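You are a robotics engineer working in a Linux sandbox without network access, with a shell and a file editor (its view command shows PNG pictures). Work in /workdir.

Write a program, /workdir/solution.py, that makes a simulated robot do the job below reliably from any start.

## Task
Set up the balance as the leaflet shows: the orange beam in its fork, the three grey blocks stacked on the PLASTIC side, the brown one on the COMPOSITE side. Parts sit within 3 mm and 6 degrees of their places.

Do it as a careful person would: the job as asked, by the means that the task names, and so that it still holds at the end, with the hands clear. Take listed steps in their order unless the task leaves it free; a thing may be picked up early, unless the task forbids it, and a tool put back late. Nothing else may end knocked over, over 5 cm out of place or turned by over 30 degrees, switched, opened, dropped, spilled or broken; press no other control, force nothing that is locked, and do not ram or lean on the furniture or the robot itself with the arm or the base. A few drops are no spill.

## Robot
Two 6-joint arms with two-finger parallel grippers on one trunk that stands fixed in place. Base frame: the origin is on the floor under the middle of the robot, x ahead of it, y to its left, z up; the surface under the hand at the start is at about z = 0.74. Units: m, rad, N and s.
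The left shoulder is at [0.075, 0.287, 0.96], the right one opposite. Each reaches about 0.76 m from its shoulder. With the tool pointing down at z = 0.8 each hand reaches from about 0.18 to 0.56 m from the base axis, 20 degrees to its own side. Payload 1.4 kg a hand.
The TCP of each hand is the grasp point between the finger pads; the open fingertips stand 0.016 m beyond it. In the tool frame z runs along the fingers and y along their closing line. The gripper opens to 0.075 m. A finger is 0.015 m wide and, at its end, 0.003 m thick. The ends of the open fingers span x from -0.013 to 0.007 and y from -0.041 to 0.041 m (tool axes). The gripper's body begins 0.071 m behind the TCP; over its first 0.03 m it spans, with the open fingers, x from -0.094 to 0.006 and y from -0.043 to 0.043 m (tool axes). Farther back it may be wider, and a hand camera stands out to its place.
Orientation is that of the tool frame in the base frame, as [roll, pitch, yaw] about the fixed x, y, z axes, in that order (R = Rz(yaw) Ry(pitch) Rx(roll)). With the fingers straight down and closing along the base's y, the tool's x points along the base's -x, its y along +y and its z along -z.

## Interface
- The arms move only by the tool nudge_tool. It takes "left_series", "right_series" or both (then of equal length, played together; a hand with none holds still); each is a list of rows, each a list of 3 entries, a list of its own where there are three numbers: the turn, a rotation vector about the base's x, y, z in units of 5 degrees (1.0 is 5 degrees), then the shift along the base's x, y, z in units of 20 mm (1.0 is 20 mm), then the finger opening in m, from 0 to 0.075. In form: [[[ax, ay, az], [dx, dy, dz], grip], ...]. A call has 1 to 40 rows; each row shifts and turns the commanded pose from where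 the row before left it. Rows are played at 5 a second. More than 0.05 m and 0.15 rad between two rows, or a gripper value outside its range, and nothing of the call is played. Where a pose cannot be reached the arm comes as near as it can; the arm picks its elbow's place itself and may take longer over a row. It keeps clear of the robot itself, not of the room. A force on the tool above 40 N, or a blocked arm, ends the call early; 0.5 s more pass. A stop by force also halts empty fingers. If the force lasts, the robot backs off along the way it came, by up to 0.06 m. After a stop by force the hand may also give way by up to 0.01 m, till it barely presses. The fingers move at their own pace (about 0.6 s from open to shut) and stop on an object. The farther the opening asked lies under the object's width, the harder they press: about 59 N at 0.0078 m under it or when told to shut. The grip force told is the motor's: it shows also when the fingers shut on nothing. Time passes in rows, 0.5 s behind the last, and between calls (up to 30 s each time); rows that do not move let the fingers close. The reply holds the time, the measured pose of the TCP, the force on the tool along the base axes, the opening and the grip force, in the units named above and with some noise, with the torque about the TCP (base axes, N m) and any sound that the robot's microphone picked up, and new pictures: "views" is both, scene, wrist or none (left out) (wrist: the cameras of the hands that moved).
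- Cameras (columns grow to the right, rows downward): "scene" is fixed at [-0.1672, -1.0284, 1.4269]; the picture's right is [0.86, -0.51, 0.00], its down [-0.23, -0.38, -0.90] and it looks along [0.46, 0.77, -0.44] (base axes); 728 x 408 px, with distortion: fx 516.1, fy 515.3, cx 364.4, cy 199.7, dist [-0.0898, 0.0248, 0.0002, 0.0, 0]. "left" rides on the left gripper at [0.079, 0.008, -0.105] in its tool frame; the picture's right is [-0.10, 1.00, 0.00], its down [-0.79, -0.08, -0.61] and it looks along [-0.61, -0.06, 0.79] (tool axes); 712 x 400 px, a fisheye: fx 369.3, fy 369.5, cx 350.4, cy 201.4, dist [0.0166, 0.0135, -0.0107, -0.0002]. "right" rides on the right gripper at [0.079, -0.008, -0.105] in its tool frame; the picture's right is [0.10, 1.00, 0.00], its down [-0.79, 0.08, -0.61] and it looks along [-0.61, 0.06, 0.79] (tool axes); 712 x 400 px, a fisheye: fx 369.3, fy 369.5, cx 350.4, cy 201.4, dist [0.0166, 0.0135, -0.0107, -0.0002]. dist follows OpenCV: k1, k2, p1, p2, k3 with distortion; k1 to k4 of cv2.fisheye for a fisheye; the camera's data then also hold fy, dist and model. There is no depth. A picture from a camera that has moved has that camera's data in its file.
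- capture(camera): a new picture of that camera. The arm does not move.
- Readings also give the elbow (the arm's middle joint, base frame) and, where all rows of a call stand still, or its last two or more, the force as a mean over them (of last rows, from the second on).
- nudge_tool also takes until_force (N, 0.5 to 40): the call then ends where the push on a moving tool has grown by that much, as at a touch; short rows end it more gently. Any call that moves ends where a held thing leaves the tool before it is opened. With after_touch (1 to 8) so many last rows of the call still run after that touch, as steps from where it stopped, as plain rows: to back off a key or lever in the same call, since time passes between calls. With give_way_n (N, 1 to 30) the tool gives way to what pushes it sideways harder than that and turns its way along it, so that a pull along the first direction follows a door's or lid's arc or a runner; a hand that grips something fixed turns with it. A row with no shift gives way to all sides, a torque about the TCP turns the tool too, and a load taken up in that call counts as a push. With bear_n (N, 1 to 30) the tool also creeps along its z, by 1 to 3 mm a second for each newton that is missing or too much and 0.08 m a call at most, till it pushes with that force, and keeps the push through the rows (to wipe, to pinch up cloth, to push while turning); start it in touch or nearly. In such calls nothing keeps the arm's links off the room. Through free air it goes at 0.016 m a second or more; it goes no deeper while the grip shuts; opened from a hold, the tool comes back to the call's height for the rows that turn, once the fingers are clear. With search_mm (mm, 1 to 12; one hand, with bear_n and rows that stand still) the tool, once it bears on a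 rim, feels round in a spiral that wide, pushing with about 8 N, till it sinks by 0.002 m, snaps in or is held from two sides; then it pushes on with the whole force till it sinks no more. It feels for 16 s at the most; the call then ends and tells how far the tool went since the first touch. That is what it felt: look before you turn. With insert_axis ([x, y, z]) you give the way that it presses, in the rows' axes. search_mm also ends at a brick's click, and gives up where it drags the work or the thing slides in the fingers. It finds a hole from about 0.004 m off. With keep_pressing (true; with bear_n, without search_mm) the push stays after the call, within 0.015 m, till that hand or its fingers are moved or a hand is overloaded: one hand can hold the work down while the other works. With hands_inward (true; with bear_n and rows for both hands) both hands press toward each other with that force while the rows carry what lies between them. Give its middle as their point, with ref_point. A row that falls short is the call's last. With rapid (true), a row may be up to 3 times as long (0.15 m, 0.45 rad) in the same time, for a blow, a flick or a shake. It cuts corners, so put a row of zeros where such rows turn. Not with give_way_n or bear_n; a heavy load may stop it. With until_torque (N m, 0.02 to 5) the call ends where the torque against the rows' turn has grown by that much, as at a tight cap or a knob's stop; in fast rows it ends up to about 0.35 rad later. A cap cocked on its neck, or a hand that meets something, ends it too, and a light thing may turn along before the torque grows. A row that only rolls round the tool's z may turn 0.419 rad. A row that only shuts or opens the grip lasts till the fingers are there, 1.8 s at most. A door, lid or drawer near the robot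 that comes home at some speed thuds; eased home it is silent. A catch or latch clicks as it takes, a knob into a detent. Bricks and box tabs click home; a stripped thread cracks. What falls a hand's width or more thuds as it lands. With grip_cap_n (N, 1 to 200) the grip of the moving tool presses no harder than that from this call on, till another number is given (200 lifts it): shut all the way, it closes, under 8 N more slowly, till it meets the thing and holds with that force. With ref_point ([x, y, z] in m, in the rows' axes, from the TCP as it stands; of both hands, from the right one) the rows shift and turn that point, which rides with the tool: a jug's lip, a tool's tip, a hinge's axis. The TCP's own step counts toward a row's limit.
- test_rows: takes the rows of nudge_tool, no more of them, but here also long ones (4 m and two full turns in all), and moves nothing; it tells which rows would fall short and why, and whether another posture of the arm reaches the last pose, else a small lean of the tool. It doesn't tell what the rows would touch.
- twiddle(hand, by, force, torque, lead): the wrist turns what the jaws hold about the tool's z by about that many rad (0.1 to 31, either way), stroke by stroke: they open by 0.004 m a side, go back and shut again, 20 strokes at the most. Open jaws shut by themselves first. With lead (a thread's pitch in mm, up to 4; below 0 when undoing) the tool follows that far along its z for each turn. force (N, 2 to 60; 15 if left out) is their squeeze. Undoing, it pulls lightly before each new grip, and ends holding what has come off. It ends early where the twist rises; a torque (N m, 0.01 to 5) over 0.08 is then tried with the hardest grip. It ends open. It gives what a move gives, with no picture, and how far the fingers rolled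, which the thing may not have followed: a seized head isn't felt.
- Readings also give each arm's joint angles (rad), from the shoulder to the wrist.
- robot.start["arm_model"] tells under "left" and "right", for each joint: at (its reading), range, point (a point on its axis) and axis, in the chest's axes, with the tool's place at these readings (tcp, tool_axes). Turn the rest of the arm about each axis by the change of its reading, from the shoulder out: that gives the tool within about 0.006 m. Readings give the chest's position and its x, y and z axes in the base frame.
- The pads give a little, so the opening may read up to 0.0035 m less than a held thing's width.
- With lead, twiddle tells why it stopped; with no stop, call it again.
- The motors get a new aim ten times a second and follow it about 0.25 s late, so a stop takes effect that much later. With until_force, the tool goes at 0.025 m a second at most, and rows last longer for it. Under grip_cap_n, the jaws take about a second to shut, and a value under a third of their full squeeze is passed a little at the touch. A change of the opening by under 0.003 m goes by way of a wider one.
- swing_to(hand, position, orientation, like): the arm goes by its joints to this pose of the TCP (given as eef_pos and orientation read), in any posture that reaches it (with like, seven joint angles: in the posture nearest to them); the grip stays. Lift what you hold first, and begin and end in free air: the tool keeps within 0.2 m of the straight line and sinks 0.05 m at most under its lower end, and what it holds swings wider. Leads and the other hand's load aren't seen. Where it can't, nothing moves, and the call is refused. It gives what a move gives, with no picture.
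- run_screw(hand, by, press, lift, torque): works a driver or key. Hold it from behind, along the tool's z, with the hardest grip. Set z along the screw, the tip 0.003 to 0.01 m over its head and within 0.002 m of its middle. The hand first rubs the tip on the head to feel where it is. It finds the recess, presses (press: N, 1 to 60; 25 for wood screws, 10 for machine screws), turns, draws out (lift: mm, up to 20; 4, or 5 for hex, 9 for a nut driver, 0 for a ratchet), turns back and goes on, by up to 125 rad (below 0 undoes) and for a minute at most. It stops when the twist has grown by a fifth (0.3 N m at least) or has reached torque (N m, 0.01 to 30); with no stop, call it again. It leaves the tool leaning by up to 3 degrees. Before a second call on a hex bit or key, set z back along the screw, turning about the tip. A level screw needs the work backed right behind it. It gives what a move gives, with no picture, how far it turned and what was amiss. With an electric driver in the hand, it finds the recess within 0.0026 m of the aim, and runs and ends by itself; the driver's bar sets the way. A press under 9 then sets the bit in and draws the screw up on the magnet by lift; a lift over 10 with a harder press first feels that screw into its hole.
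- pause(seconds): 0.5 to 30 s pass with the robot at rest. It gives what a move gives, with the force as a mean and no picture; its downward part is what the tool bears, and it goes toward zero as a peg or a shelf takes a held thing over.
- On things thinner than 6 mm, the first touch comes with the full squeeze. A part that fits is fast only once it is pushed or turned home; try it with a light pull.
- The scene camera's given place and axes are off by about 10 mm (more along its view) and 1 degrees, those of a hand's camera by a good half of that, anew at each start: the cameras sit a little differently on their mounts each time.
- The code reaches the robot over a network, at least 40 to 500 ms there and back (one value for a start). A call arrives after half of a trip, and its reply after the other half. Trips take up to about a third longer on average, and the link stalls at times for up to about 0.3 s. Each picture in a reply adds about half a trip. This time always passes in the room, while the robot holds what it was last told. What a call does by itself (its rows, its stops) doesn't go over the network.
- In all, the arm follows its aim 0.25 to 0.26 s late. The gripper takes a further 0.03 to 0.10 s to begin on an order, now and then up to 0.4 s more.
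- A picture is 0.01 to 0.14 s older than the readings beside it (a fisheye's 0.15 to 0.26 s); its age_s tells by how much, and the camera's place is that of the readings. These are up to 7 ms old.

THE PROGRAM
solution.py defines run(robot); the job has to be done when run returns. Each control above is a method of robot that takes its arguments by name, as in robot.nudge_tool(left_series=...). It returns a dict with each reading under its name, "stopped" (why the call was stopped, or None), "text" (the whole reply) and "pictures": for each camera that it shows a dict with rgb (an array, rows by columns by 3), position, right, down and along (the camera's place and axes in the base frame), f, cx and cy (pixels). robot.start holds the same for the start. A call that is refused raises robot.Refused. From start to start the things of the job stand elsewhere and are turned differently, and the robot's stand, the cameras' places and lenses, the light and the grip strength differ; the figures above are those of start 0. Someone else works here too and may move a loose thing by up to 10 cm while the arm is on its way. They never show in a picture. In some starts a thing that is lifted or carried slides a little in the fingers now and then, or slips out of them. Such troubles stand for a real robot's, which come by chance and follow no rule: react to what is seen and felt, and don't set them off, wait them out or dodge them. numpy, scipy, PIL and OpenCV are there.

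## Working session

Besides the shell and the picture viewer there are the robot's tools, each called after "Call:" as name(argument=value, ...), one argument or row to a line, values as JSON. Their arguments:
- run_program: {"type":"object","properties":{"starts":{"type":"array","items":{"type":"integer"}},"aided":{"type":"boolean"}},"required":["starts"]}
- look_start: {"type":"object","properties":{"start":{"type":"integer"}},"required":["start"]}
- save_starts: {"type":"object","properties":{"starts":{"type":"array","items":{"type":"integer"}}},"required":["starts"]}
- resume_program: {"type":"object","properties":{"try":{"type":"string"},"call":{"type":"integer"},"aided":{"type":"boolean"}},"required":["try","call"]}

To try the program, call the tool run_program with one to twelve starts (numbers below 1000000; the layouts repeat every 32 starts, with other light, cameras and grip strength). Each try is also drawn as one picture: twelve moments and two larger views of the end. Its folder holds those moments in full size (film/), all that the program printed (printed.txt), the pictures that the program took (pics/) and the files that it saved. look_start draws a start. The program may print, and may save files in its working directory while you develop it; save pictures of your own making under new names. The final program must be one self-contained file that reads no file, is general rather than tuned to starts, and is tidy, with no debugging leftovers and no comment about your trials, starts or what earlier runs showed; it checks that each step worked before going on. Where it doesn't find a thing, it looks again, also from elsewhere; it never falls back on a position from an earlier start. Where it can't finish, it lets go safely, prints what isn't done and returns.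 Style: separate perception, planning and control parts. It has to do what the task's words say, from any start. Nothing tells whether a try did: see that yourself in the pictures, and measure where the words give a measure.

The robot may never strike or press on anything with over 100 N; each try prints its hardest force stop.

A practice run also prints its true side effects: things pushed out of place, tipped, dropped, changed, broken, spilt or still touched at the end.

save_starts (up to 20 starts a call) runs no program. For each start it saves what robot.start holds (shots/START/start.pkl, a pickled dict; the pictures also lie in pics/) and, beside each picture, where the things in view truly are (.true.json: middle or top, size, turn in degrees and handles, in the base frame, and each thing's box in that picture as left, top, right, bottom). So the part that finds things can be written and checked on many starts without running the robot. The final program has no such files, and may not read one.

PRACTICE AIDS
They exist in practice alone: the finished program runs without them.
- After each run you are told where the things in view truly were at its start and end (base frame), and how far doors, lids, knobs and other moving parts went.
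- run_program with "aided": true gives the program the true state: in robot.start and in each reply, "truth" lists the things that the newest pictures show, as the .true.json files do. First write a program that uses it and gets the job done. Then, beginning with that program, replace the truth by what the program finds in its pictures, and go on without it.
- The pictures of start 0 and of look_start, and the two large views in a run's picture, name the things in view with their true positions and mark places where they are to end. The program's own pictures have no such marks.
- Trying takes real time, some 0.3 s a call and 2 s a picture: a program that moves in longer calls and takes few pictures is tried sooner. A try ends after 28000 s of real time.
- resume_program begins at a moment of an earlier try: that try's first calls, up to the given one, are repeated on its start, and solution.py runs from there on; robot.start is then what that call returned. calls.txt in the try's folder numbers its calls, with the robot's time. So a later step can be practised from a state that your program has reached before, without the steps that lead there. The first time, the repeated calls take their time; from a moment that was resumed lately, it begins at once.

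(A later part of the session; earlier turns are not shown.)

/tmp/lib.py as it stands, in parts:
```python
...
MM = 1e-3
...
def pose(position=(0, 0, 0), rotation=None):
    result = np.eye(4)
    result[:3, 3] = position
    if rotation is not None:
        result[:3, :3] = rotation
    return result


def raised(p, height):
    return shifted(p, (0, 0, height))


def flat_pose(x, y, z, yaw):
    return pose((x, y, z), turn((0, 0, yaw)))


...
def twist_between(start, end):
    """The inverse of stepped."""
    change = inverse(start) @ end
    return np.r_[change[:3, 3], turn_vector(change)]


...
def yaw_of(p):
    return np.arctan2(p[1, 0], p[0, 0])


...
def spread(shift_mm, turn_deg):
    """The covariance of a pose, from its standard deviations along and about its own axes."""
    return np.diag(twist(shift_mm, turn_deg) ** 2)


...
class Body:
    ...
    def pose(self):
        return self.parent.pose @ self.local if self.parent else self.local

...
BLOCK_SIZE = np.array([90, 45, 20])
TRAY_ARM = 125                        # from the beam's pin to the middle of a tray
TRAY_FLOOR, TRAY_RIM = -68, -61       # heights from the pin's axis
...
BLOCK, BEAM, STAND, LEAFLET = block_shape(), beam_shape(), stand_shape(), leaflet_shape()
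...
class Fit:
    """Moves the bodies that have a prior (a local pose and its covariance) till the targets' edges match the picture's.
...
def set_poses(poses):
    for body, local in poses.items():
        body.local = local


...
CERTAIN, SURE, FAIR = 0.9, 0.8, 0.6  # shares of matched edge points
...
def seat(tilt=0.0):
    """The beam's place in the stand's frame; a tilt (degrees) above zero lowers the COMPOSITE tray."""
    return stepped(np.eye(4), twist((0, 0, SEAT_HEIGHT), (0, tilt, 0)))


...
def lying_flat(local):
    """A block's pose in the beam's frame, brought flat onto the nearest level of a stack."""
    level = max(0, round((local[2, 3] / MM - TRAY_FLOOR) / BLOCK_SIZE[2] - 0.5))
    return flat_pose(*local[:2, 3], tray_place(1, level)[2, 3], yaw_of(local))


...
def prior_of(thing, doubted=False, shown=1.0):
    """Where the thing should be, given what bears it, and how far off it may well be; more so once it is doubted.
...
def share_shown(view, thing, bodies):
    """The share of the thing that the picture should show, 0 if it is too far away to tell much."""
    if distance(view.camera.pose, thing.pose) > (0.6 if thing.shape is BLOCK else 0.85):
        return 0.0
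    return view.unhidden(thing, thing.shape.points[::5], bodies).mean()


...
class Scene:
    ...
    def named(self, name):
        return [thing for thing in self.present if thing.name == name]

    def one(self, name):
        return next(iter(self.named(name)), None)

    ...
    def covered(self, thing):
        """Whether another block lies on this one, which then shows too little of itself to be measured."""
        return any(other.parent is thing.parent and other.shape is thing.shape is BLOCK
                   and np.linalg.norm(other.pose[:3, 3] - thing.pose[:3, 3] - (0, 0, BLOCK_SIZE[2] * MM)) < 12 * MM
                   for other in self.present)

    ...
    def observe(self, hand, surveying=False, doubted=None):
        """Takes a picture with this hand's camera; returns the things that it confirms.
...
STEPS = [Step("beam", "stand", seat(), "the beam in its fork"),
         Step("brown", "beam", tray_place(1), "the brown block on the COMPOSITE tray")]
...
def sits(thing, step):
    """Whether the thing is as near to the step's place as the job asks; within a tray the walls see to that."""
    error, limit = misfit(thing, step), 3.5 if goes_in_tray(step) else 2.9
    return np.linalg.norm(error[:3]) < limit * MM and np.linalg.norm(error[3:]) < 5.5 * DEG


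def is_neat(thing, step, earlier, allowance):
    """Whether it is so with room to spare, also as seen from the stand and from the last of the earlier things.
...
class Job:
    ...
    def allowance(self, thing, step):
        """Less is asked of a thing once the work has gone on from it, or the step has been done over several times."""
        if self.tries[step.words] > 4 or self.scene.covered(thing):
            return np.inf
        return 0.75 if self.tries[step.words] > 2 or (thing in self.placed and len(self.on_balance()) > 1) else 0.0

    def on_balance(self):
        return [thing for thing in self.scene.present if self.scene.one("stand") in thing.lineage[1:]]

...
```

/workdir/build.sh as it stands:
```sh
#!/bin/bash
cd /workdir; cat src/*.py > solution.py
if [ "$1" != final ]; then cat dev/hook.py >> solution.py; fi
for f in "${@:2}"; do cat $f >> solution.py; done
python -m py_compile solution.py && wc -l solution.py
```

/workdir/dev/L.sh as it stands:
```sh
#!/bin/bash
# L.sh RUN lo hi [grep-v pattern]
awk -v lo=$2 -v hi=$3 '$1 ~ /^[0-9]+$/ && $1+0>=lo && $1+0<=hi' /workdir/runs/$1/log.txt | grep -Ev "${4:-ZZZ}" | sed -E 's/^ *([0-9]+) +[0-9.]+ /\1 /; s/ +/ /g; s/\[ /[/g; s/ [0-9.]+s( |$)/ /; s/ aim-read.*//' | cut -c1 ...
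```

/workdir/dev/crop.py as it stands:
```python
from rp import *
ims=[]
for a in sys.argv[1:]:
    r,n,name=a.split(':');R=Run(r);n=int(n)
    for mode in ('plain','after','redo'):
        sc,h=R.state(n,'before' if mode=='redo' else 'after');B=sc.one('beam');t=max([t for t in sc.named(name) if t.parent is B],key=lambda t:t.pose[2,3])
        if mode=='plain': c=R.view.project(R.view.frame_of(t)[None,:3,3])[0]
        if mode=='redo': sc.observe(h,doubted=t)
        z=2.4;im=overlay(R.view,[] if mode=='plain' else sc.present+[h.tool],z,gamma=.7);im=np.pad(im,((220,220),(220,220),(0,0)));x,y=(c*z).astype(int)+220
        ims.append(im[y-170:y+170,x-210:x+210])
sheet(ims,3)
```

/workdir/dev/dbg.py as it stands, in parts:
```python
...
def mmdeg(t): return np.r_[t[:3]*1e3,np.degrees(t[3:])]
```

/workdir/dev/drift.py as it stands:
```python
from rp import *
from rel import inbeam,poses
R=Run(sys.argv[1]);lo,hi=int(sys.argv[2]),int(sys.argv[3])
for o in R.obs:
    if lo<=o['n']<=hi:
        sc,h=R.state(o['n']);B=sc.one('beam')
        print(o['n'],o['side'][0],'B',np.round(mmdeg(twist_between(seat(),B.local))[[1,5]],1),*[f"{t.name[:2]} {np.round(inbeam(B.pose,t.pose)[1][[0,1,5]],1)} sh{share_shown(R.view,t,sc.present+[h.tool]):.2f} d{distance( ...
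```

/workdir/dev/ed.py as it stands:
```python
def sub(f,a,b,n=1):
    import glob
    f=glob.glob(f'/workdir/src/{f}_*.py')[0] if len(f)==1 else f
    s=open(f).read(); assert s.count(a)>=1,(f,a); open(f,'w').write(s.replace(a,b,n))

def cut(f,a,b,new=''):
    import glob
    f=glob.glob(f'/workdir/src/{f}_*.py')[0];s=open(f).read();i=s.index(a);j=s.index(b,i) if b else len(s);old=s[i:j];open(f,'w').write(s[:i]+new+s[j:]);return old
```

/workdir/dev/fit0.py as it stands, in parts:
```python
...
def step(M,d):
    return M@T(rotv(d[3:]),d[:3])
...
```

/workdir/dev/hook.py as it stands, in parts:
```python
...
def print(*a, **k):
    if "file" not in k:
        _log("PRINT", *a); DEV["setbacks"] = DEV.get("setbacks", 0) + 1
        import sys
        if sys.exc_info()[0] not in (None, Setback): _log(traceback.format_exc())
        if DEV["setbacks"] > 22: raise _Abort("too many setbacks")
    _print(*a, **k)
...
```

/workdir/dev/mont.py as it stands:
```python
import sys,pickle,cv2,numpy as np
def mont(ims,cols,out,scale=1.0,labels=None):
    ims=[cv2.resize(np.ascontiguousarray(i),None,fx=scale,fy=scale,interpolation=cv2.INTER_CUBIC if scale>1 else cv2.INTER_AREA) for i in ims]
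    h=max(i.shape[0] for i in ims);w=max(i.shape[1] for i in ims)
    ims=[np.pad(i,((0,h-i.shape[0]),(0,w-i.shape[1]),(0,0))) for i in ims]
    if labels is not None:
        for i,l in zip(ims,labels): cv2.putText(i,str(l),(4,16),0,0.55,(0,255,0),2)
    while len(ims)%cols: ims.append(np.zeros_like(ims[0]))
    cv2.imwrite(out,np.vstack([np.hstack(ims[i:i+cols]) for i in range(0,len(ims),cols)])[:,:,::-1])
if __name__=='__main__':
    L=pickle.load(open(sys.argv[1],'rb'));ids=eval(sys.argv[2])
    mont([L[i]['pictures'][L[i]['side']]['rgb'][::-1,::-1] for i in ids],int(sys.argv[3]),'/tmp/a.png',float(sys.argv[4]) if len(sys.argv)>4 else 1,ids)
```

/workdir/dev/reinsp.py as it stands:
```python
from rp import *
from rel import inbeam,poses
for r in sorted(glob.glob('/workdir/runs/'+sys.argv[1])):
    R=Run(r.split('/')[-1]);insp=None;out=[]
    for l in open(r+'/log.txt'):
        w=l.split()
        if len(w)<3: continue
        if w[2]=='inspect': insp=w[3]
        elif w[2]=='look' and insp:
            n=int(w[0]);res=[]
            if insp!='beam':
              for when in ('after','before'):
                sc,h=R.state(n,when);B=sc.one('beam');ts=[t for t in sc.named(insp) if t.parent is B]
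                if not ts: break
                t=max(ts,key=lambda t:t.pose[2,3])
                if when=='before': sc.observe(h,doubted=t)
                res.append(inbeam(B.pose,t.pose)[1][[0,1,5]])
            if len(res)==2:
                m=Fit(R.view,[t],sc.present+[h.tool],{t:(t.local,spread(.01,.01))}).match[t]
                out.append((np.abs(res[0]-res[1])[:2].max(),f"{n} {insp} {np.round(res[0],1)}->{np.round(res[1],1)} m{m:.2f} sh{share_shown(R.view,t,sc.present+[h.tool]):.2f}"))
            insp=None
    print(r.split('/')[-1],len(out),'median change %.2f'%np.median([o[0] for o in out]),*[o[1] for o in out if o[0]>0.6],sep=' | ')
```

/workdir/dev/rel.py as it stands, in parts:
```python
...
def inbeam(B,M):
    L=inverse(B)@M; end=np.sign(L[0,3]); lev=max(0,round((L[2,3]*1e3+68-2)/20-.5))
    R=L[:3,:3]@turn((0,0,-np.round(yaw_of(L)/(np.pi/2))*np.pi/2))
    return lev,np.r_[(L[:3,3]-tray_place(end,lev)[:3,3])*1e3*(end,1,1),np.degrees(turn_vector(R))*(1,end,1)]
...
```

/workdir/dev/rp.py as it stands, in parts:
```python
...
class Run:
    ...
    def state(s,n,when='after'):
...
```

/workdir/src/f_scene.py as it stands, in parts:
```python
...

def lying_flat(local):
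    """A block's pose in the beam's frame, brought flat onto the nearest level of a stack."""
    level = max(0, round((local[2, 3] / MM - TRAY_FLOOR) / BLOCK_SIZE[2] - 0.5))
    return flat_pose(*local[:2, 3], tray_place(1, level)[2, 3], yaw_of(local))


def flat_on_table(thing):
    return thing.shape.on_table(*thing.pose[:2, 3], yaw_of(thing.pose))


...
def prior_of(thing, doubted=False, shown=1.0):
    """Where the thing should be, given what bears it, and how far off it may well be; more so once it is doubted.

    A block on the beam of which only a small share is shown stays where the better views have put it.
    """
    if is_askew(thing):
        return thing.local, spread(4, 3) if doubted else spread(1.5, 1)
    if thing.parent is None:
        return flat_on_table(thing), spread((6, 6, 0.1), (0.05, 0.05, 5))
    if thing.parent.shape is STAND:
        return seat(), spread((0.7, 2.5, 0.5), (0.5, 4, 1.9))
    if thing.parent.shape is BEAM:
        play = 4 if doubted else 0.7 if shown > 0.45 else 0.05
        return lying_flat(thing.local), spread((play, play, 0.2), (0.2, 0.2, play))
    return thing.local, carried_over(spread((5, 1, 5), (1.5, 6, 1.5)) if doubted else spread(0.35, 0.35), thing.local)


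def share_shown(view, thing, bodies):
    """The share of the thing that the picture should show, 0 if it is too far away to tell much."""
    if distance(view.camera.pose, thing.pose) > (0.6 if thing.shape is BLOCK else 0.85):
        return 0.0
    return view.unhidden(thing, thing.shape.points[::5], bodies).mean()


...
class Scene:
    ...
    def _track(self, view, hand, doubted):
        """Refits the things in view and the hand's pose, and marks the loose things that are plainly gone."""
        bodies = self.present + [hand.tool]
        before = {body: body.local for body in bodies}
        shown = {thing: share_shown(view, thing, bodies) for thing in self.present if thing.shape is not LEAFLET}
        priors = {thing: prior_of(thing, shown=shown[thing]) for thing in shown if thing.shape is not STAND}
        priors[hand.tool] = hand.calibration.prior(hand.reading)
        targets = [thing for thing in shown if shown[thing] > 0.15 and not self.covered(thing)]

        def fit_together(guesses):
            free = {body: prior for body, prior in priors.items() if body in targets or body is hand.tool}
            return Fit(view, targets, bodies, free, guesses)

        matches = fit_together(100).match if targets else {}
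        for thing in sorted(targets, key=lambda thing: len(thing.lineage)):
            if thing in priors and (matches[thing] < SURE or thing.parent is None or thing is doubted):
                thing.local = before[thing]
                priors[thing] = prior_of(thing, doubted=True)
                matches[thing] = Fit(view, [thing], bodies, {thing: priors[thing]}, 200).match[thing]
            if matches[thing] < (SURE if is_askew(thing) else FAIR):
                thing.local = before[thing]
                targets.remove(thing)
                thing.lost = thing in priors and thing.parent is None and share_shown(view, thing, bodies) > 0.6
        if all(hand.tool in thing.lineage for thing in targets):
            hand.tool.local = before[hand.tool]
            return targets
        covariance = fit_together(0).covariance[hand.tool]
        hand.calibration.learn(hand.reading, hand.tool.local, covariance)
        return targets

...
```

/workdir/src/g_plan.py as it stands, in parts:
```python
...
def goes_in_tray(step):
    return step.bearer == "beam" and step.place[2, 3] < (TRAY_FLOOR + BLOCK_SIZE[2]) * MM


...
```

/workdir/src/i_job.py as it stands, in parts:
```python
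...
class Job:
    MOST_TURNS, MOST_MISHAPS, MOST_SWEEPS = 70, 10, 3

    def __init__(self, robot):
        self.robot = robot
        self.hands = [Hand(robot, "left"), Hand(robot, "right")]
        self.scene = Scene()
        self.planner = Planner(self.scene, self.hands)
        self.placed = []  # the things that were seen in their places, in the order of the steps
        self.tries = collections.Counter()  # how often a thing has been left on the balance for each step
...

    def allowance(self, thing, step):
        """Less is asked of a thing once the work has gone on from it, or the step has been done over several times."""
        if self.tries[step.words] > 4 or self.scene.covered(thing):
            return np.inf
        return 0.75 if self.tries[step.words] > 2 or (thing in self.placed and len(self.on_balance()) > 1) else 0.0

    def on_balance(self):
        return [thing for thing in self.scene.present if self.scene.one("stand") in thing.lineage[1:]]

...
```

View /tmp/a.png

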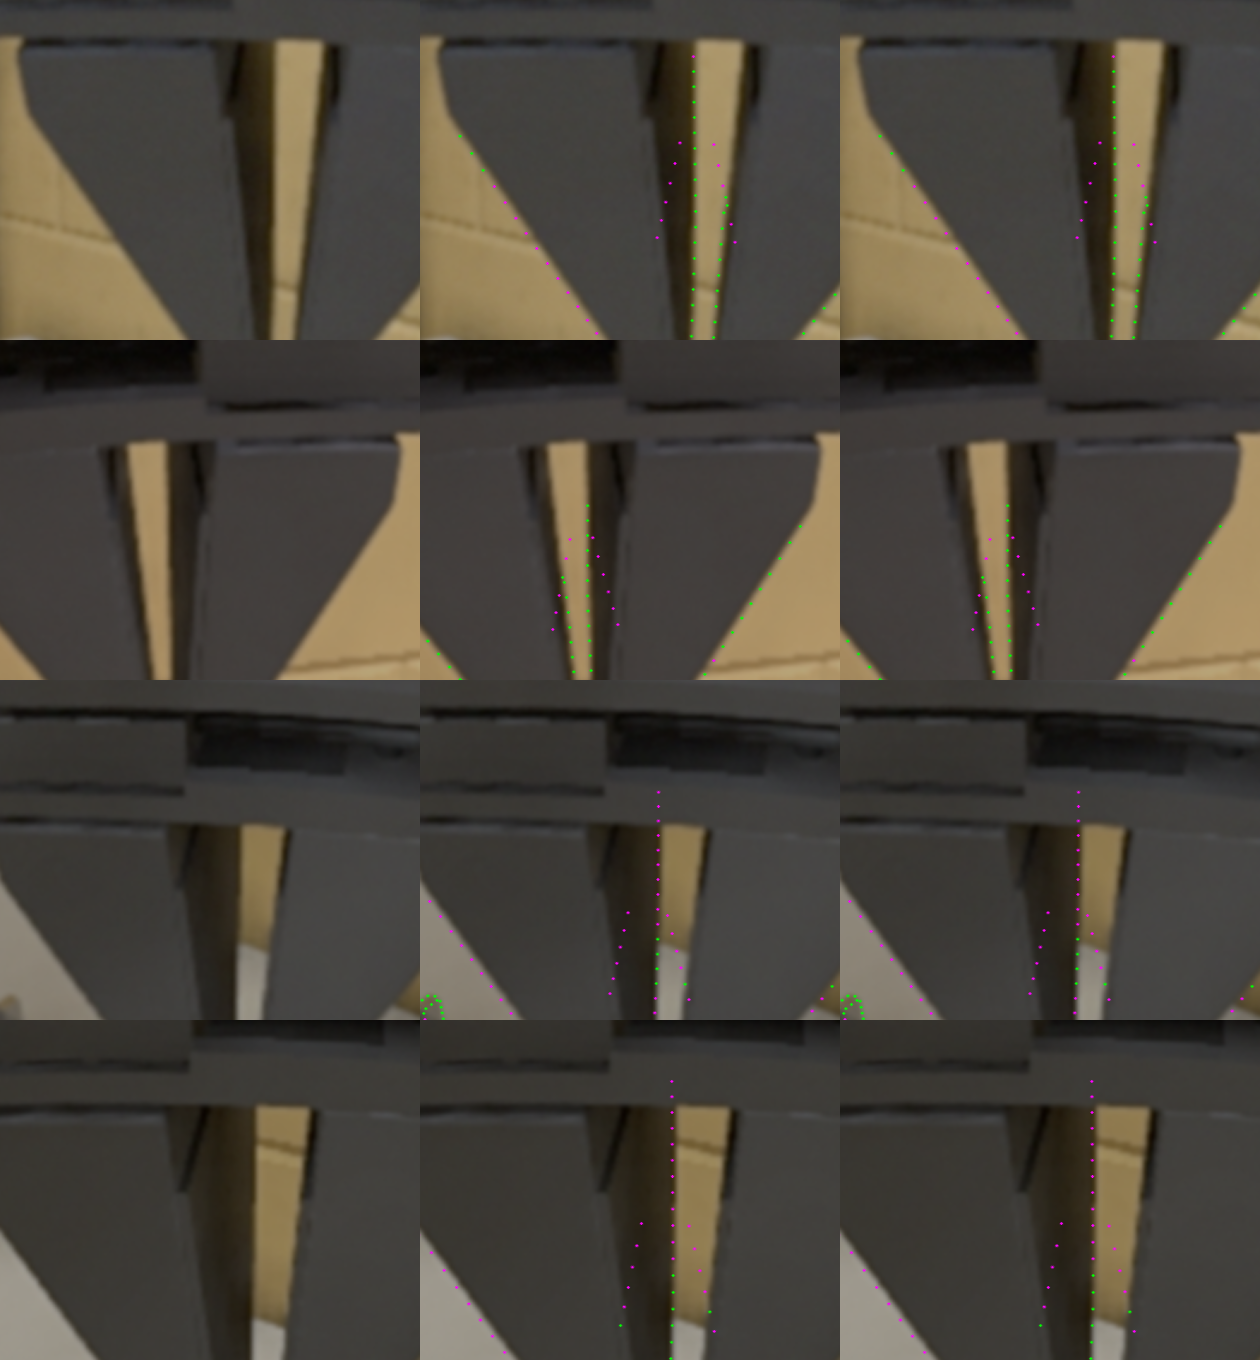

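```bash
cd /workdir/dev; export OMP_NUM_THREADS=1; grep -n "def overlay" -A16 dbg.py | tail -4; sed -i 's/x,y=(c\*z)/x,y=((R.view.size-c)*z)/' crop.py; python crop.py 038_start194:226:grey 038_start170:333:grey 038_start7:203:brown 038_start232:174:brown
```

```text
24-    from scipy.spatial.transform import Rotation
25-    M=np.eye(4);M[:3,:3]=Rotation.from_matrix(np.array([pic['right'],pic['down'],pic['along']]).T).as_matrix();M[:3,3]=pic['position'];return M
26-def toolpose(r,side):
27-    from scipy.spatial.transform import Rotation
```

View /tmp/a.png

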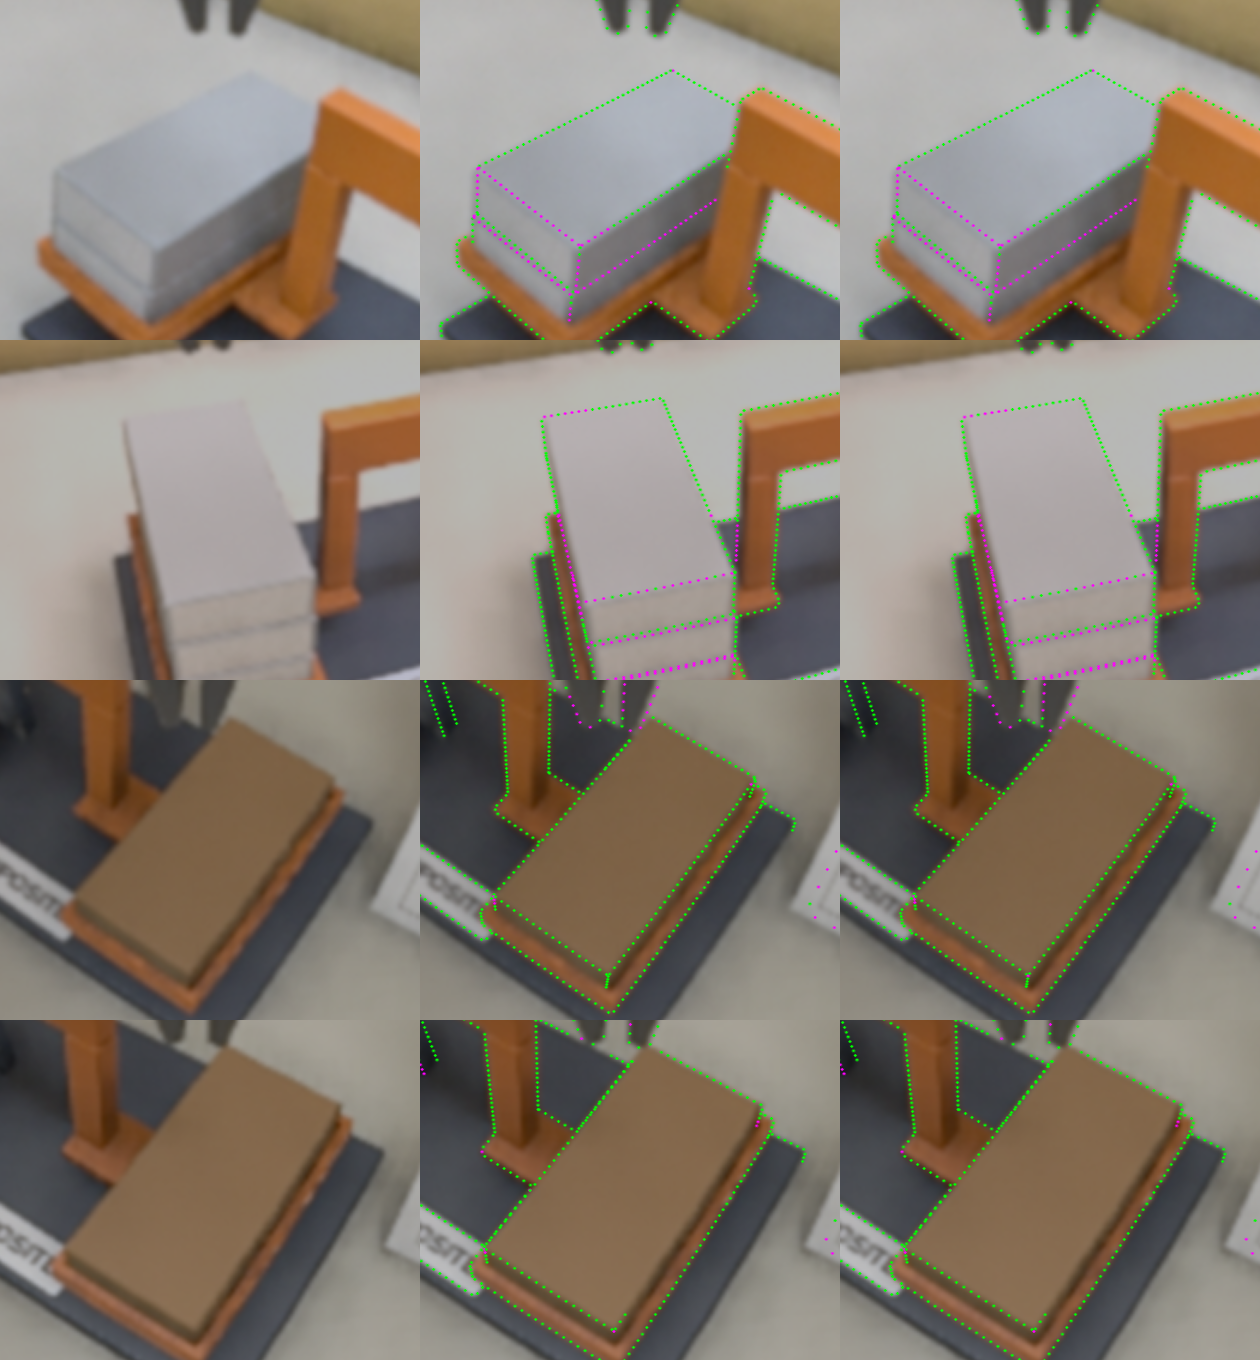

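```bash
cd /workdir/dev; export OMP_NUM_THREADS=1; sed -n 1,23p dbg.py; python - <<'E'
from rp import *
from rel import inbeam
for r,n,name in (('038_start194',226,'grey'),('038_start232',174,'brown'),('038_start7',203,'brown')):
  R=Run(r)
  for mode in ('before','after','plain','doubt'):
    sc,h=R.state(n,'after' if mode=='after' else 'before');B=sc.one('beam');t=max([t for t in sc.named(name) if t.parent is B],key=lambda t:t.pose[2,3])
    if mode=='plain': sc.observe(h)
    if mode=='doubt': sc.observe(h,doubted=t)
    print(r,mode,np.round(inbeam(B.pose,t.pose)[1],1),np.round(mmdeg(twist_between(seat(),B.local)),1))
E
```

```text
import sys,pickle,glob,os,time
sys.path.insert(0,'/workdir/dev')
from mont import mont
import numpy as np,cv2
np.set_printoptions(precision=2,suppress=True,linewidth=200)
G={}
def load(upto='z'):
    names=[n for n in sorted(os.listdir('/workdir/src')) if n[0]<=upto]
    src=''.join(open(f'/workdir/src/{n}').read() for n in names);open('/tmp/lib.py','w').write(src)
    exec(compile(src,'/tmp/lib.py','exec'),G);return G
def overlay(view,bodies,z=2,crop=None,gamma=0.8,reach=2):
    im=cv2.resize(np.clip(255*(view.rgb.clip(0)/255.)**gamma,0,255).astype(np.uint8),None,fx=z,fy=z,interpolation=cv2.INTER_CUBIC);U=[]
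    for b in bodies:
        idx,_,u,n,_=G['visible_edges'](view,b,bodies);lk=b.shape.look[idx]
        if not len(idx): continue
        f,w=view.edges(u,n,lk,reach);ok=((w>0)&(np.abs(f)<1)).any(1)
        u=(u+.5)*z-.5
        if crop is b or (isinstance(crop,list) and b in crop): U.append(u)
        for p,ok in zip(u,ok): cv2.circle(im,(int(p[0]*16),int(p[1]*16)),int(6+3*z),(0,255,0) if ok else (255,0,255),-1,cv2.LINE_AA,4)
    if U:
        U=np.vstack(U);a=np.maximum(U.min(0)-20,0).astype(int);b=(U.max(0)+20).astype(int);im=im[a[1]:b[1],a[0]:b[0]]
    return im[::-1,::-1]
def campose(pic):
038_start194 before [-1.2 -0.8 -0.1 -0.   0.   0.4] [ 0.4  0.7 -0.   0.1  3.8 -1.1]
038_start194 after [-1.2 -0.5  0.   0.  -0.1 -0.2] [ 0.5 -0.3  0.1  0.   4.  -0.4]
038_start194 plain [-1.4 -0.6  0.2 -0.2 -0.1  0.3] [ 0.5 -0.  -0.1  0.1  4.  -0.4]
038_start194 doubt [-3.5 -2.6  2.3 -1.3 -0.6  1. ] [ 0.5 -0.  -0.1  0.1  3.9 -0.5]
038_start232 before [ -1.8   2.9   0.   -0.1   0.  -11.5] [-0.1  0.4  0.   0.2  3.7 -0.1]
038_start232 after [-0.  -1.3  0.1  0.1 -0.  -0.1] [-0.   0.5  0.1  0.1  3.7 -0.2]
038_start232 plain [ -1.8   2.9   0.   -0.1   0.  -11.5] [-0.   0.5  0.   0.   3.8 -0.2]
038_start232 doubt [ -1.8   2.9   0.   -0.1   0.  -11.5] [-0.   0.5  0.   0.   3.8 -0.2]
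038_start7 before [ 0.4 -3.1  0.   0.2  0.   0.1] [ 0.  -0.1  0.2 -0.1  3.9 -0.4]
038_start7 after [-0.1 -1.6  0.2  0.1 -0.  -0.4] [ 0.1  0.   0.2  0.2  3.7 -0.2]
038_start7 plain [ 0.5 -2.4  1.8  0.4 -0.5  0.1] [ 0.1  0.1  0.1 -0.   3.8 -0.2]
038_start7 doubt [ 0.8 -2.9  3.1 -0.2 -1.3 -0.2] [ 0.2  0.1  0.1 -0.   3.8 -0.2]
```

```bash
cd /workdir/dev; export OMP_NUM_THREADS=1; for f in reinsp.py drift.py; do sed -i '1d' $f; sed -i '1a from rp import *' $f; done; head -2 reinsp.py; python reinsp.py '038*'; python reinsp.py 034_start232
```

```text
from rel import inbeam,poses
from rp import *
038_start170 | 9 | median change 0.03 | 215 brown [-0.8 -1.8 -0.2]->[-0.1 -1.6 -1.7] m0.97 sh0.46
038_start188 | 8 | median change 0.03
038_start194 | 9 | median change 0.10 | 110 brown [0.2 0.1 0.3]->[-0.2 -1.   0.7] m1.00 sh0.40 | 144 brown [ 1.3 -2.4 -1.2]->[-0.1 -0.9  0.8] m1.00 sh0.42 | 194 brown [-0.1  0.1  0.5]->[-0.2 -0.9  1. ] m1.00 sh0.40
038_start215 | 7 | median change 0.02
038_start231 | 8 | median change 0.24 | 238 brown [-1.1 -1.   1. ]->[-0.4 -1.1 -0.3] m1.00 sh0.38
038_start232 | 8 | median change 0.11
038_start7 | 11 | median change 0.19 | 343 brown [ 1.3 -1.  -1.7]->[-0.5 -1.2 -0.1] m0.99 sh0.40
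038_start8 | 8 | median change 0.20 | 197 brown [ 0.7 -0.9 -1.3]->[-0.4 -0.6  0.9] m1.00 sh0.40 | 268 brown [ 0.2 -0.8 -0.4]->[-0.5 -0.7  0.9] m1.00 sh0.40
034_start232 | 6 | median change 0.02
```

```bash
cd /workdir/dev; export OMP_NUM_THREADS=1; python crop.py 038_start7:203:grey 038_start7:206:grey 038_start170:291:grey; cd ..; dev/L.sh 038_start7 200 212 "move|route|align"
```

```text
200 look r [1.1 -0.5 0.8 0. -0.1 0.2] br:1.00/78 gr:0.96/142 gr:0.76/62 
200 neat 0 True 0.75 [0. -0.1 0.2 -0.1 3.9 -0.4] 0.00/0 ([0.477, 0.042, 0.808], -90.0)
200 neat 0 True 0.75 [0. -0.1 0.2 -0.1 3.9 -0.4] 0.00/0 ([0.477, 0.042, 0.808], -90.0)
200 neat 1 False 0.75 [-3.1 -0.4 0. 0. -0.2 0.1] [0.4 -4.2 0.2] 1.00/78 ([0.476, -0.081, 0.772], 90.0)
200 inspect brown
203 look r [-0.7 -1.3 -2. -0.1 -0.1 0. ] st:0.92/373 be:0.99/308 gr:0.98/103 br:0.97/118 | beam [0.1 0. 0.2 0.2 3.7 -0.2]
203 neat 1 True 0.75 [-1.6 0.1 0.2 -0. -0.1 -0.4] [0. -1.9 0.3] 0.97/118 ([0.476, -0.081, 0.772], 90.0)
203 inspect grey
206 look r [1. 3.4 -0.6 0. 0.1 -0.3] st:0.92/172 be:1.00/136 gr:0.89/125 | beam [0.7 0.2 0.2 0.1 4.1 -0. ]
206 review 2 placed be[0.7 0.2 0.2 0.1 4.1 -0. ] br[-1.6 0.1 0.2 -0. -0.1 -0.4] gr[-6.1 -0.1 0. 0.1 -0.1 -0.4] 
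206 fetch grey block 1 on the PLASTIC tray
206 choose_pick left grey at [481. 175. 789.1] grasp 0 turned 0 
210 look l [0.2 0.4 0. 0.2 -0. 0.1] st:0.93/363 be:0.97/320 gr:0.97/109 br:0.93/67 | beam [0.3 0.2 0.1 0.1 3.8 -0.3]
212 look l [-0.6 -0.2 -0.1 -0. 0. 0. ] st:0.97/382 be:0.97/280 gr:0.99/118 br:0.88/43 | beam [0.1 -0. 0.2 -0.1 3.8 -0.2]
```

View /tmp/a.png

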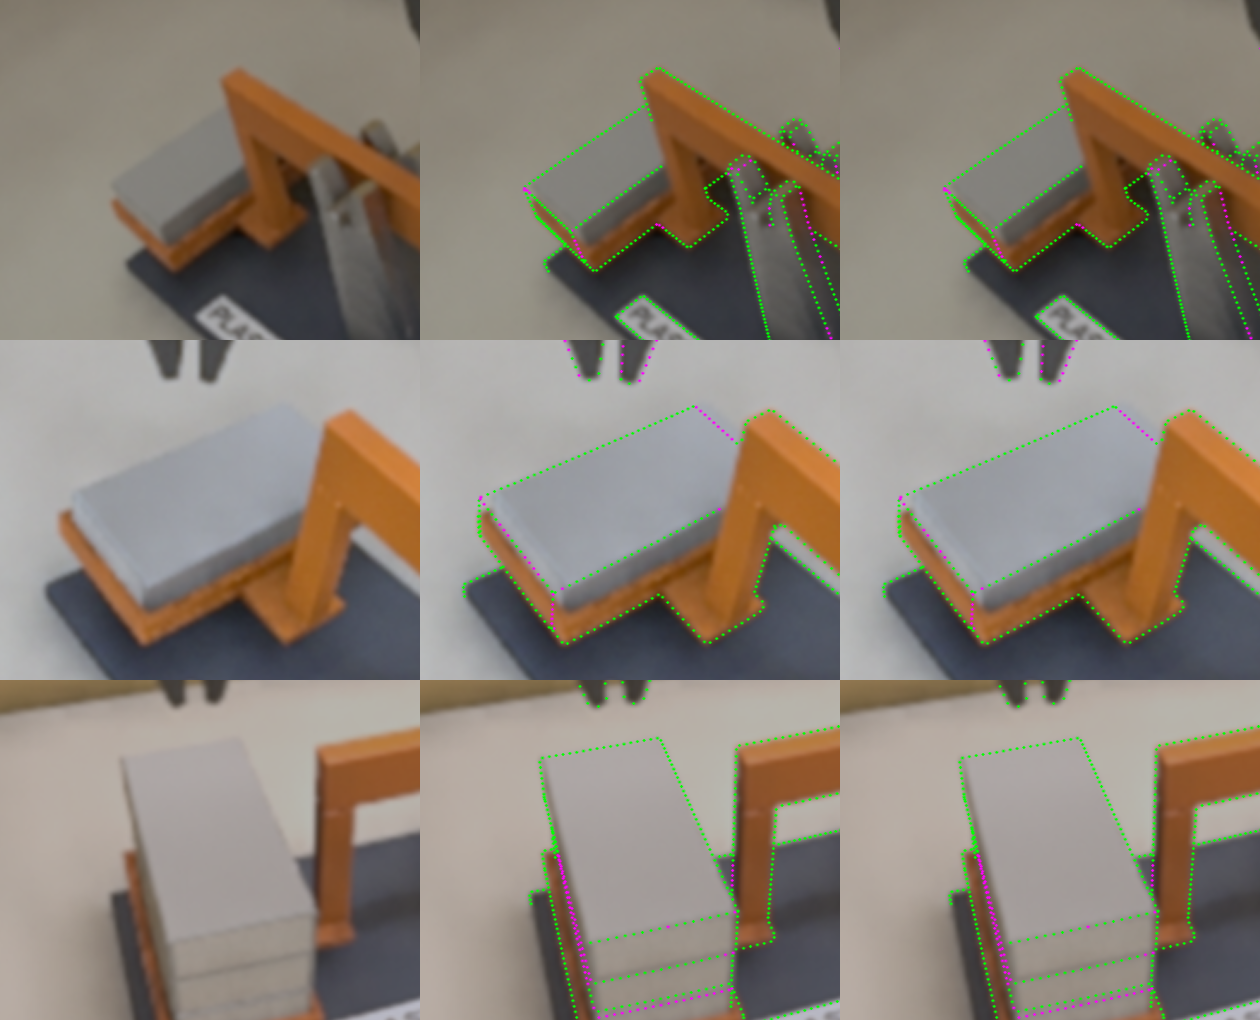

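```bash
cd /workdir && python - <<'E'
import sys; sys.path.insert(0,'/workdir/dev')
from ed import *
sub('f','''def flat_on_table(thing):''','''def squared_up(local):
    """The same, and brought to the middle of the nearer tray."""
    x, _, z = lying_flat(local)[:3, 3]
    return flat_pose(np.copysign(TRAY_ARM * MM, x), 0, z, np.copysign(np.pi / 2, yaw_of(local)))


def flat_on_table(thing):''')
sub('f','return lying_flat(thing.local), spread((play','return (squared_up if doubted else lying_flat)(thing.local), spread((play')
sub('f','''                priors[thing] = prior_of(thing, doubted=True)
''','''                thing.local, _ = priors[thing] = prior_of(thing, doubted=True)
''')
E
./build.sh dev; awk 'length>120' src/*.py; cd dev; export OMP_NUM_THREADS=1;  python reinsp.py '038*'; python - <<'E'
from rel import inbeam
from rp import *
R=Run('034_start232')
for n in (85,89,91,99,119,122,125,145,149,151):
    if n not in R.by: continue
    sc,h=R.state(n,'before');B=sc.one('beam');t=sc.one('brown');t.local=squared_up(t.local)
    seen=sc.observe(h,doubted=t)
    print(n,t in seen,np.round(inbeam(B.pose,t.pose)[1],1),'%.2f'%Fit(R.view,[t],sc.present+[h.tool],{t:(t.local,spread(.01,.01))}).match[t],share_shown(R.view,t,sc.present+[h.tool]))
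for r in sorted(glob.glob('/workdir/runs/038*')):
    R=Run(r.split('/')[-1]);insp=None;out=[]
    for l in open(r+'/log.txt'):
        w=l.split()
        if len(w)<3: continue
        if w[2]=='inspect': insp=w[3]
        elif w[2]=='look' and insp:
            if insp=='beam':
                n=int(w[0]);a=R.state(n)[0].one('beam').local;sc,h=R.state(n,'before');B=sc.one('beam');sc.observe(h,doubted=B)
                out.append(np.abs(mmdeg(twist_between(a,B.local))).max())
            insp=None
    print(r[-8:],np.round(out,1))
E
```

```text
2074 solution.py
038_start170 | 9 | median change 0.09 | 215 brown [-0.8 -1.8 -0.2]->[-0.1 -1.6 -1.7] m0.98 sh0.46
038_start188 | 8 | median change 0.04
038_start194 | 9 | median change 0.09 | 110 brown [0.2 0.1 0.3]->[-0.2 -1.   0.7] m1.00 sh0.40 | 144 brown [ 1.3 -2.4 -1.2]->[-0.1 -0.9  0.8] m1.00 sh0.42 | 194 brown [-0.1  0.1  0.5]->[-0.2 -0.9  1. ] m1.00 sh0.40
038_start215 | 7 | median change 0.03
038_start231 | 8 | median change 0.26 | 238 brown [-1.1 -1.   1. ]->[-0.4 -1.1 -0.3] m1.00 sh0.38
038_start232 | 8 | median change 0.12
038_start7 | 11 | median change 0.31 | 206 grey [-0.1 -6.1 -0.4]->[-0.1 -1.2 -0.5] m0.96 sh0.40 | 343 brown [ 1.3 -1.  -1.7]->[-0.5 -1.2 -0.1] m0.99 sh0.40
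038_start8 | 8 | median change 0.20 | 197 brown [ 0.7 -0.9 -1.3]->[-0.4 -0.6  1. ] m1.00 sh0.40 | 268 brown [ 0.2 -0.8 -0.4]->[-0.5 -0.7  0.9] m1.00 sh0.40
85 True [-1.   1.2  0.3  0.1  0.   0.8] 0.69 0.52
89 True [  8.7   5.4   0.1   0.2  -0.  -10. ] 0.72 0.24
91 True [ 8.   3.6  0.1  0.2 -0.  -0.6] 0.71 0.26
99 True [  8.2  -1.2   0.1   0.3  -0.  -11.9] 0.89 0.38
119 True [  8.9   1.3   0.1   0.   -0.  -13.8] 0.85 0.26
122 True [ 2.3  2.2 -0.   0.1 -0.  -4. ] 0.85 0.4
125 True [ 5.8 -1.7  0.   0.1 -0.1 -9.8] 0.85 0.3
145 True [ 2.1  2.2 -0.   0.1  0.  -3.7] 0.88 0.4
149 True [ 0.2  1.8  0.   0.3 -0.  -1.3] 0.70 0.48
151 True [-0.7  1.6 -0.   0.  -0.   0.1] 0.68 0.52
start170 [0. 0. 0. 0. 0. 0.]
start188 [0. 0. 0. 0. 0. 0. 0. 0.]
start194 [0. 0. 0. 0. 0. 0.]
start215 [0. 0. 0. 0. 0. 0. 0.]
start231 [0. 0. 0. 0. 0.]
start232 [0. 0. 0. 0. 0.]
8_start7 [0. 0. 0. 0. 0. 0.]
8_start8 [0. 0. 0. 0. 0.]
```

```bash
cd /workdir/dev; export OMP_NUM_THREADS=1; cat > rim.py <<'E'
from rel import inbeam
from rp import *
def test(R,n,name):
    sc,h=R.state(n,'before');B=sc.one('beam');t=max([t for t in sc.named(name) if t.parent is B],key=lambda t:t.pose[2,3]);t.local=squared_up(t.local)
    seen=sc.observe(h,doubted=t);bodies=sc.present+[h.tool]
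    m=Fit(R.view,[t],bodies,{t:(t.local,spread(.01,.01))}).match[t];lev,a=inbeam(B.pose,t.pose)
    t.local=raised(squared_up(t.local),3.5*MM)
    m2=Fit(R.view,[t],bodies,{t:(t.local,spread((3,3,1),(7,4,3)))},200).match[t]
    return lev,m,m2,a,inbeam(B.pose,t.pose)[1]
R=Run('034_start232')
print([t for t in R.by[85]['truth'] if 'compo' in t['name']][0]['tilt'])
for n in (85,89,91,99,119,122,125,145,149,151):
    lev,m,m2,a,b=test(R,n,'brown');print(n,'%.2f %.2f'%(m,m2),np.round(b,1))
for r in sorted(glob.glob('/workdir/runs/038*')):
    R=Run(r.split('/')[-1]);insp=None;out=[]
    for l in open(r+'/log.txt'):
        w=l.split()
        if len(w)<3: continue
        if w[2]=='inspect': insp=w[3]
        elif w[2]=='look' and insp:
            if insp!='beam':
                lev,m,m2,a,b=test(R,int(w[0]),insp);out.append(f"{insp[0]}{lev} {m*100:.0f}/{m2*100:.0f} t{np.hypot(*b[3:5]):.0f}")
            insp=None
    print(r[-8:],*out,sep='|')
E
python rim.py
```

```text
6
85 0.69 0.97 [ 0.2  2.8  3.1  5.   0.1 -1.4]
89 0.72 1.00 [-0.3  2.7  3.5  4.8  0.2 -0. ]
91 0.71 1.00 [-0.1  2.7  3.6  5.  -0.   0.3]
99 0.89 1.00 [-1.7  1.2  3.6  4.6 -0.  -0.8]
119 0.85 1.00 [-1.4  1.3  3.9  4.9 -0.4  0.2]
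122 0.85 1.00 [-0.4  2.4  3.9  4.7  1.3 -0.8]
125 0.85 1.00 [-1.5  1.7  4.1  4.2 -0.7 -0.7]
145 0.88 1.00 [-0.4  2.3  3.6  4.   1.4 -1. ]
149 0.70 0.97 [ 0.6  0.   5.4  3.9  1.  -0.1]
151 0.68 0.97 [ 0.1  3.6  2.8  5.3  0.3 -1.3]
start170|b0 99/98 t0|b0 100/95 t0|g0 99/99 t1|b0 99/91 t0|g1 79/78 t1|b0 100/100 t1|g2 82/99 t2|b0 100/99 t1|g2 82/87 t2
start188|b0 97/98 t1|b0 100/100 t2|g0 98/100 t1|b0 100/99 t1|g1 83/81 t1|g1 84/79 t1|b0 96/98 t1|g2 99/99 t0
start194|b0 98/98 t1|b0 100/100 t1|g0 99/99 t1|b0 100/99 t1|b0 100/99 t1|g1 99/100 t1|g1 86/98 t0|b0 99/99 t1|g2 82/89 t4
start215|b0 97/98 t0|b0 100/99 t1|g0 95/94 t2|b0 100/99 t2|g1 77/92 t2|b0 100/99 t2|g2 99/99 t2
start231|b0 99/99 t2|b0 100/100 t2|g0 98/98 t1|b0 100/98 t2|g1 88/88 t1|b0 98/98 t1|b0 99/98 t2|g2 81/84 t2
start232|b0 99/100 t2|b0 100/100 t2|g0 99/99 t1|b0 100/100 t2|g1 99/99 t1|b0 99/99 t2|b0 100/100 t2|g2 84/91 t3
8_start7|b0 100/100 t2|b0 100/99 t2|g0 98/99 t1|b0 97/99 t1|g0 97/97 t1|b0 100/100 t2|g0 100/99 t1|b0 100/100 t2|g1 99/99 t1|b0 99/99 t2|g2 83/81 t2
8_start8|b0 98/98 t2|b0 100/100 t2|g0 99/99 t1|b0 100/100 t2|b0 100/100 t2|g1 96/95 t2|b0 100/100 t2|g2 92/92 t1
```

```bash
cd /workdir && python - <<'E'
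import sys; sys.path.insert(0,'/workdir/dev')
from ed import *
sub('f','''def lying_flat(local):''','''def is_lowest(local):
    """Whether a block's pose in the beam's frame is at the bottom of a stack."""
    return local[2, 3] < (TRAY_FLOOR + BLOCK_SIZE[2]) * MM


def lying_flat(local):''')
sub('g','step.place[2, 3] < (TRAY_FLOOR + BLOCK_SIZE[2]) * MM','is_lowest(step.place)')
sub('f','''def share_shown(view''','''def refit(view, thing, bodies):
    """Searches for a doubted thing round where it should be. A block in a tray may prove to be riding on the rim."""
    priors, fits = [prior_of(thing, doubted=True)], []
    if thing.parent and thing.parent.shape is BEAM and is_lowest(thing.local):
        on_rim = raised(squared_up(thing.local), (TRAY_RIM - TRAY_FLOOR) / 2 * MM)
        priors.append((on_rim, spread((3, 3, 1), (7, 4, 3))))
    for prior in priors:
        thing.local = prior[0]
        fits.append(Fit(view, [thing], bodies, {thing: prior}, 200))
    fit = fits[-1] if fits[-1].match[thing] > max(CERTAIN, fits[0].match[thing] + 0.06) else fits[0]
    set_poses(fit.poses)
    return fit


def share_shown(view''')
sub('f','''                thing.local, _ = priors[thing] = prior_of(thing, doubted=True)
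                matches[thing] = Fit(view, [thing], bodies, {thing: priors[thing]}, 200).match[thing]
''','''                fit = refit(view, thing, bodies)
                priors[thing], matches[thing] = fit.priors[thing], fit.match[thing]
''')
E
./build.sh dev; awk 'length>120' src/*.py; cd dev; export OMP_NUM_THREADS=1;  python reinsp.py '038*'; python - <<'E'
from rel import inbeam
from rp import *
R=Run('034_start232')
for n in (85,89,91,99,119,122,125,145,149,151):
    sc,h=R.state(n,'before');B=sc.one('beam');t=sc.one('brown');t.local=squared_up(t.local)
    seen=sc.observe(h,doubted=t)
    print(n,t in seen,np.round(inbeam(B.pose,t.pose)[1],1),sits(t,STEPS[1]),is_neat(t,STEPS[1],[],0.75))
E
```

```text
2093 solution.py
038_start170 | 9 | median change 0.09 | 215 brown [-0.8 -1.8 -0.2]->[-0.1 -1.6 -1.7] m0.98 sh0.46
038_start188 | 8 | median change 0.04
038_start194 | 9 | median change 0.09 | 110 brown [0.2 0.1 0.3]->[-0.2 -1.   0.7] m1.00 sh0.40 | 144 brown [ 1.3 -2.4 -1.2]->[-0.1 -0.9  0.8] m1.00 sh0.42 | 194 brown [-0.1  0.1  0.5]->[-0.2 -0.9  1. ] m1.00 sh0.40
038_start215 | 7 | median change 0.03
038_start231 | 8 | median change 0.26 | 238 brown [-1.1 -1.   1. ]->[-0.4 -1.1 -0.3] m1.00 sh0.38
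038_start232 | 8 | median change 0.12
038_start7 | 11 | median change 0.31 | 206 grey [-0.1 -6.1 -0.4]->[-0.1 -1.2 -0.5] m0.96 sh0.40 | 343 brown [ 1.3 -1.  -1.7]->[-0.5 -1.2 -0.1] m0.99 sh0.40
038_start8 | 8 | median change 0.20 | 197 brown [ 0.7 -0.9 -1.3]->[-0.4 -0.6  1. ] m1.00 sh0.40 | 268 brown [ 0.2 -0.8 -0.4]->[-0.5 -0.7  0.9] m1.00 sh0.40
85 True [ 0.2  2.7  3.2  5.1  0.1 -1.4] False False
89 True [-0.1  2.6  3.6  5.   0.1 -0.1] False False
91 True [-0.   2.7  3.6  5.1 -0.1  0.3] False False
99 True [-1.6  1.3  3.6  4.8 -0.  -0.9] False False
119 True [-1.4  1.3  3.9  4.9 -0.4  0.2] False False
122 True [-0.4  2.4  4.   4.7  1.2 -0.9] False False
125 True [-1.5  1.7  4.1  4.2 -0.7 -0.8] False False
145 True [-0.4  2.3  3.7  4.2  1.3 -1. ] False False
149 True [ 0.7 -0.   5.4  4.1  1.  -0.2] False False
151 True [ 0.1  3.6  2.8  5.3  0.3 -1.3] False False
```

```bash
cd /workdir && python - <<'E'
import sys; sys.path.insert(0,'/workdir/dev')
from ed import *
cut('i','    def allowance(self','    def on_balance(self','''    def allowance(self, thing, step):
        """Less neatness is asked of a thing once the work has gone on from it, and after every second try."""
        built_on = thing in self.placed and len(self.on_balance()) > 1
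        grade = built_on + max(0, self.tries[step.words] - 1) // 2
        return np.inf if grade > 1 or self.scene.covered(thing) else 0.75 * grade

''')
sub('i','MOST_SWEEPS = 70, 10, 3','MOST_SWEEPS = 100, 10, 3')
E
./build.sh dev; awk 'length>120' src/*.py; cp -r src bak/src_19; rm -rf runs/035* runs/036* runs/037*
```

```text
2093 solution.py
```

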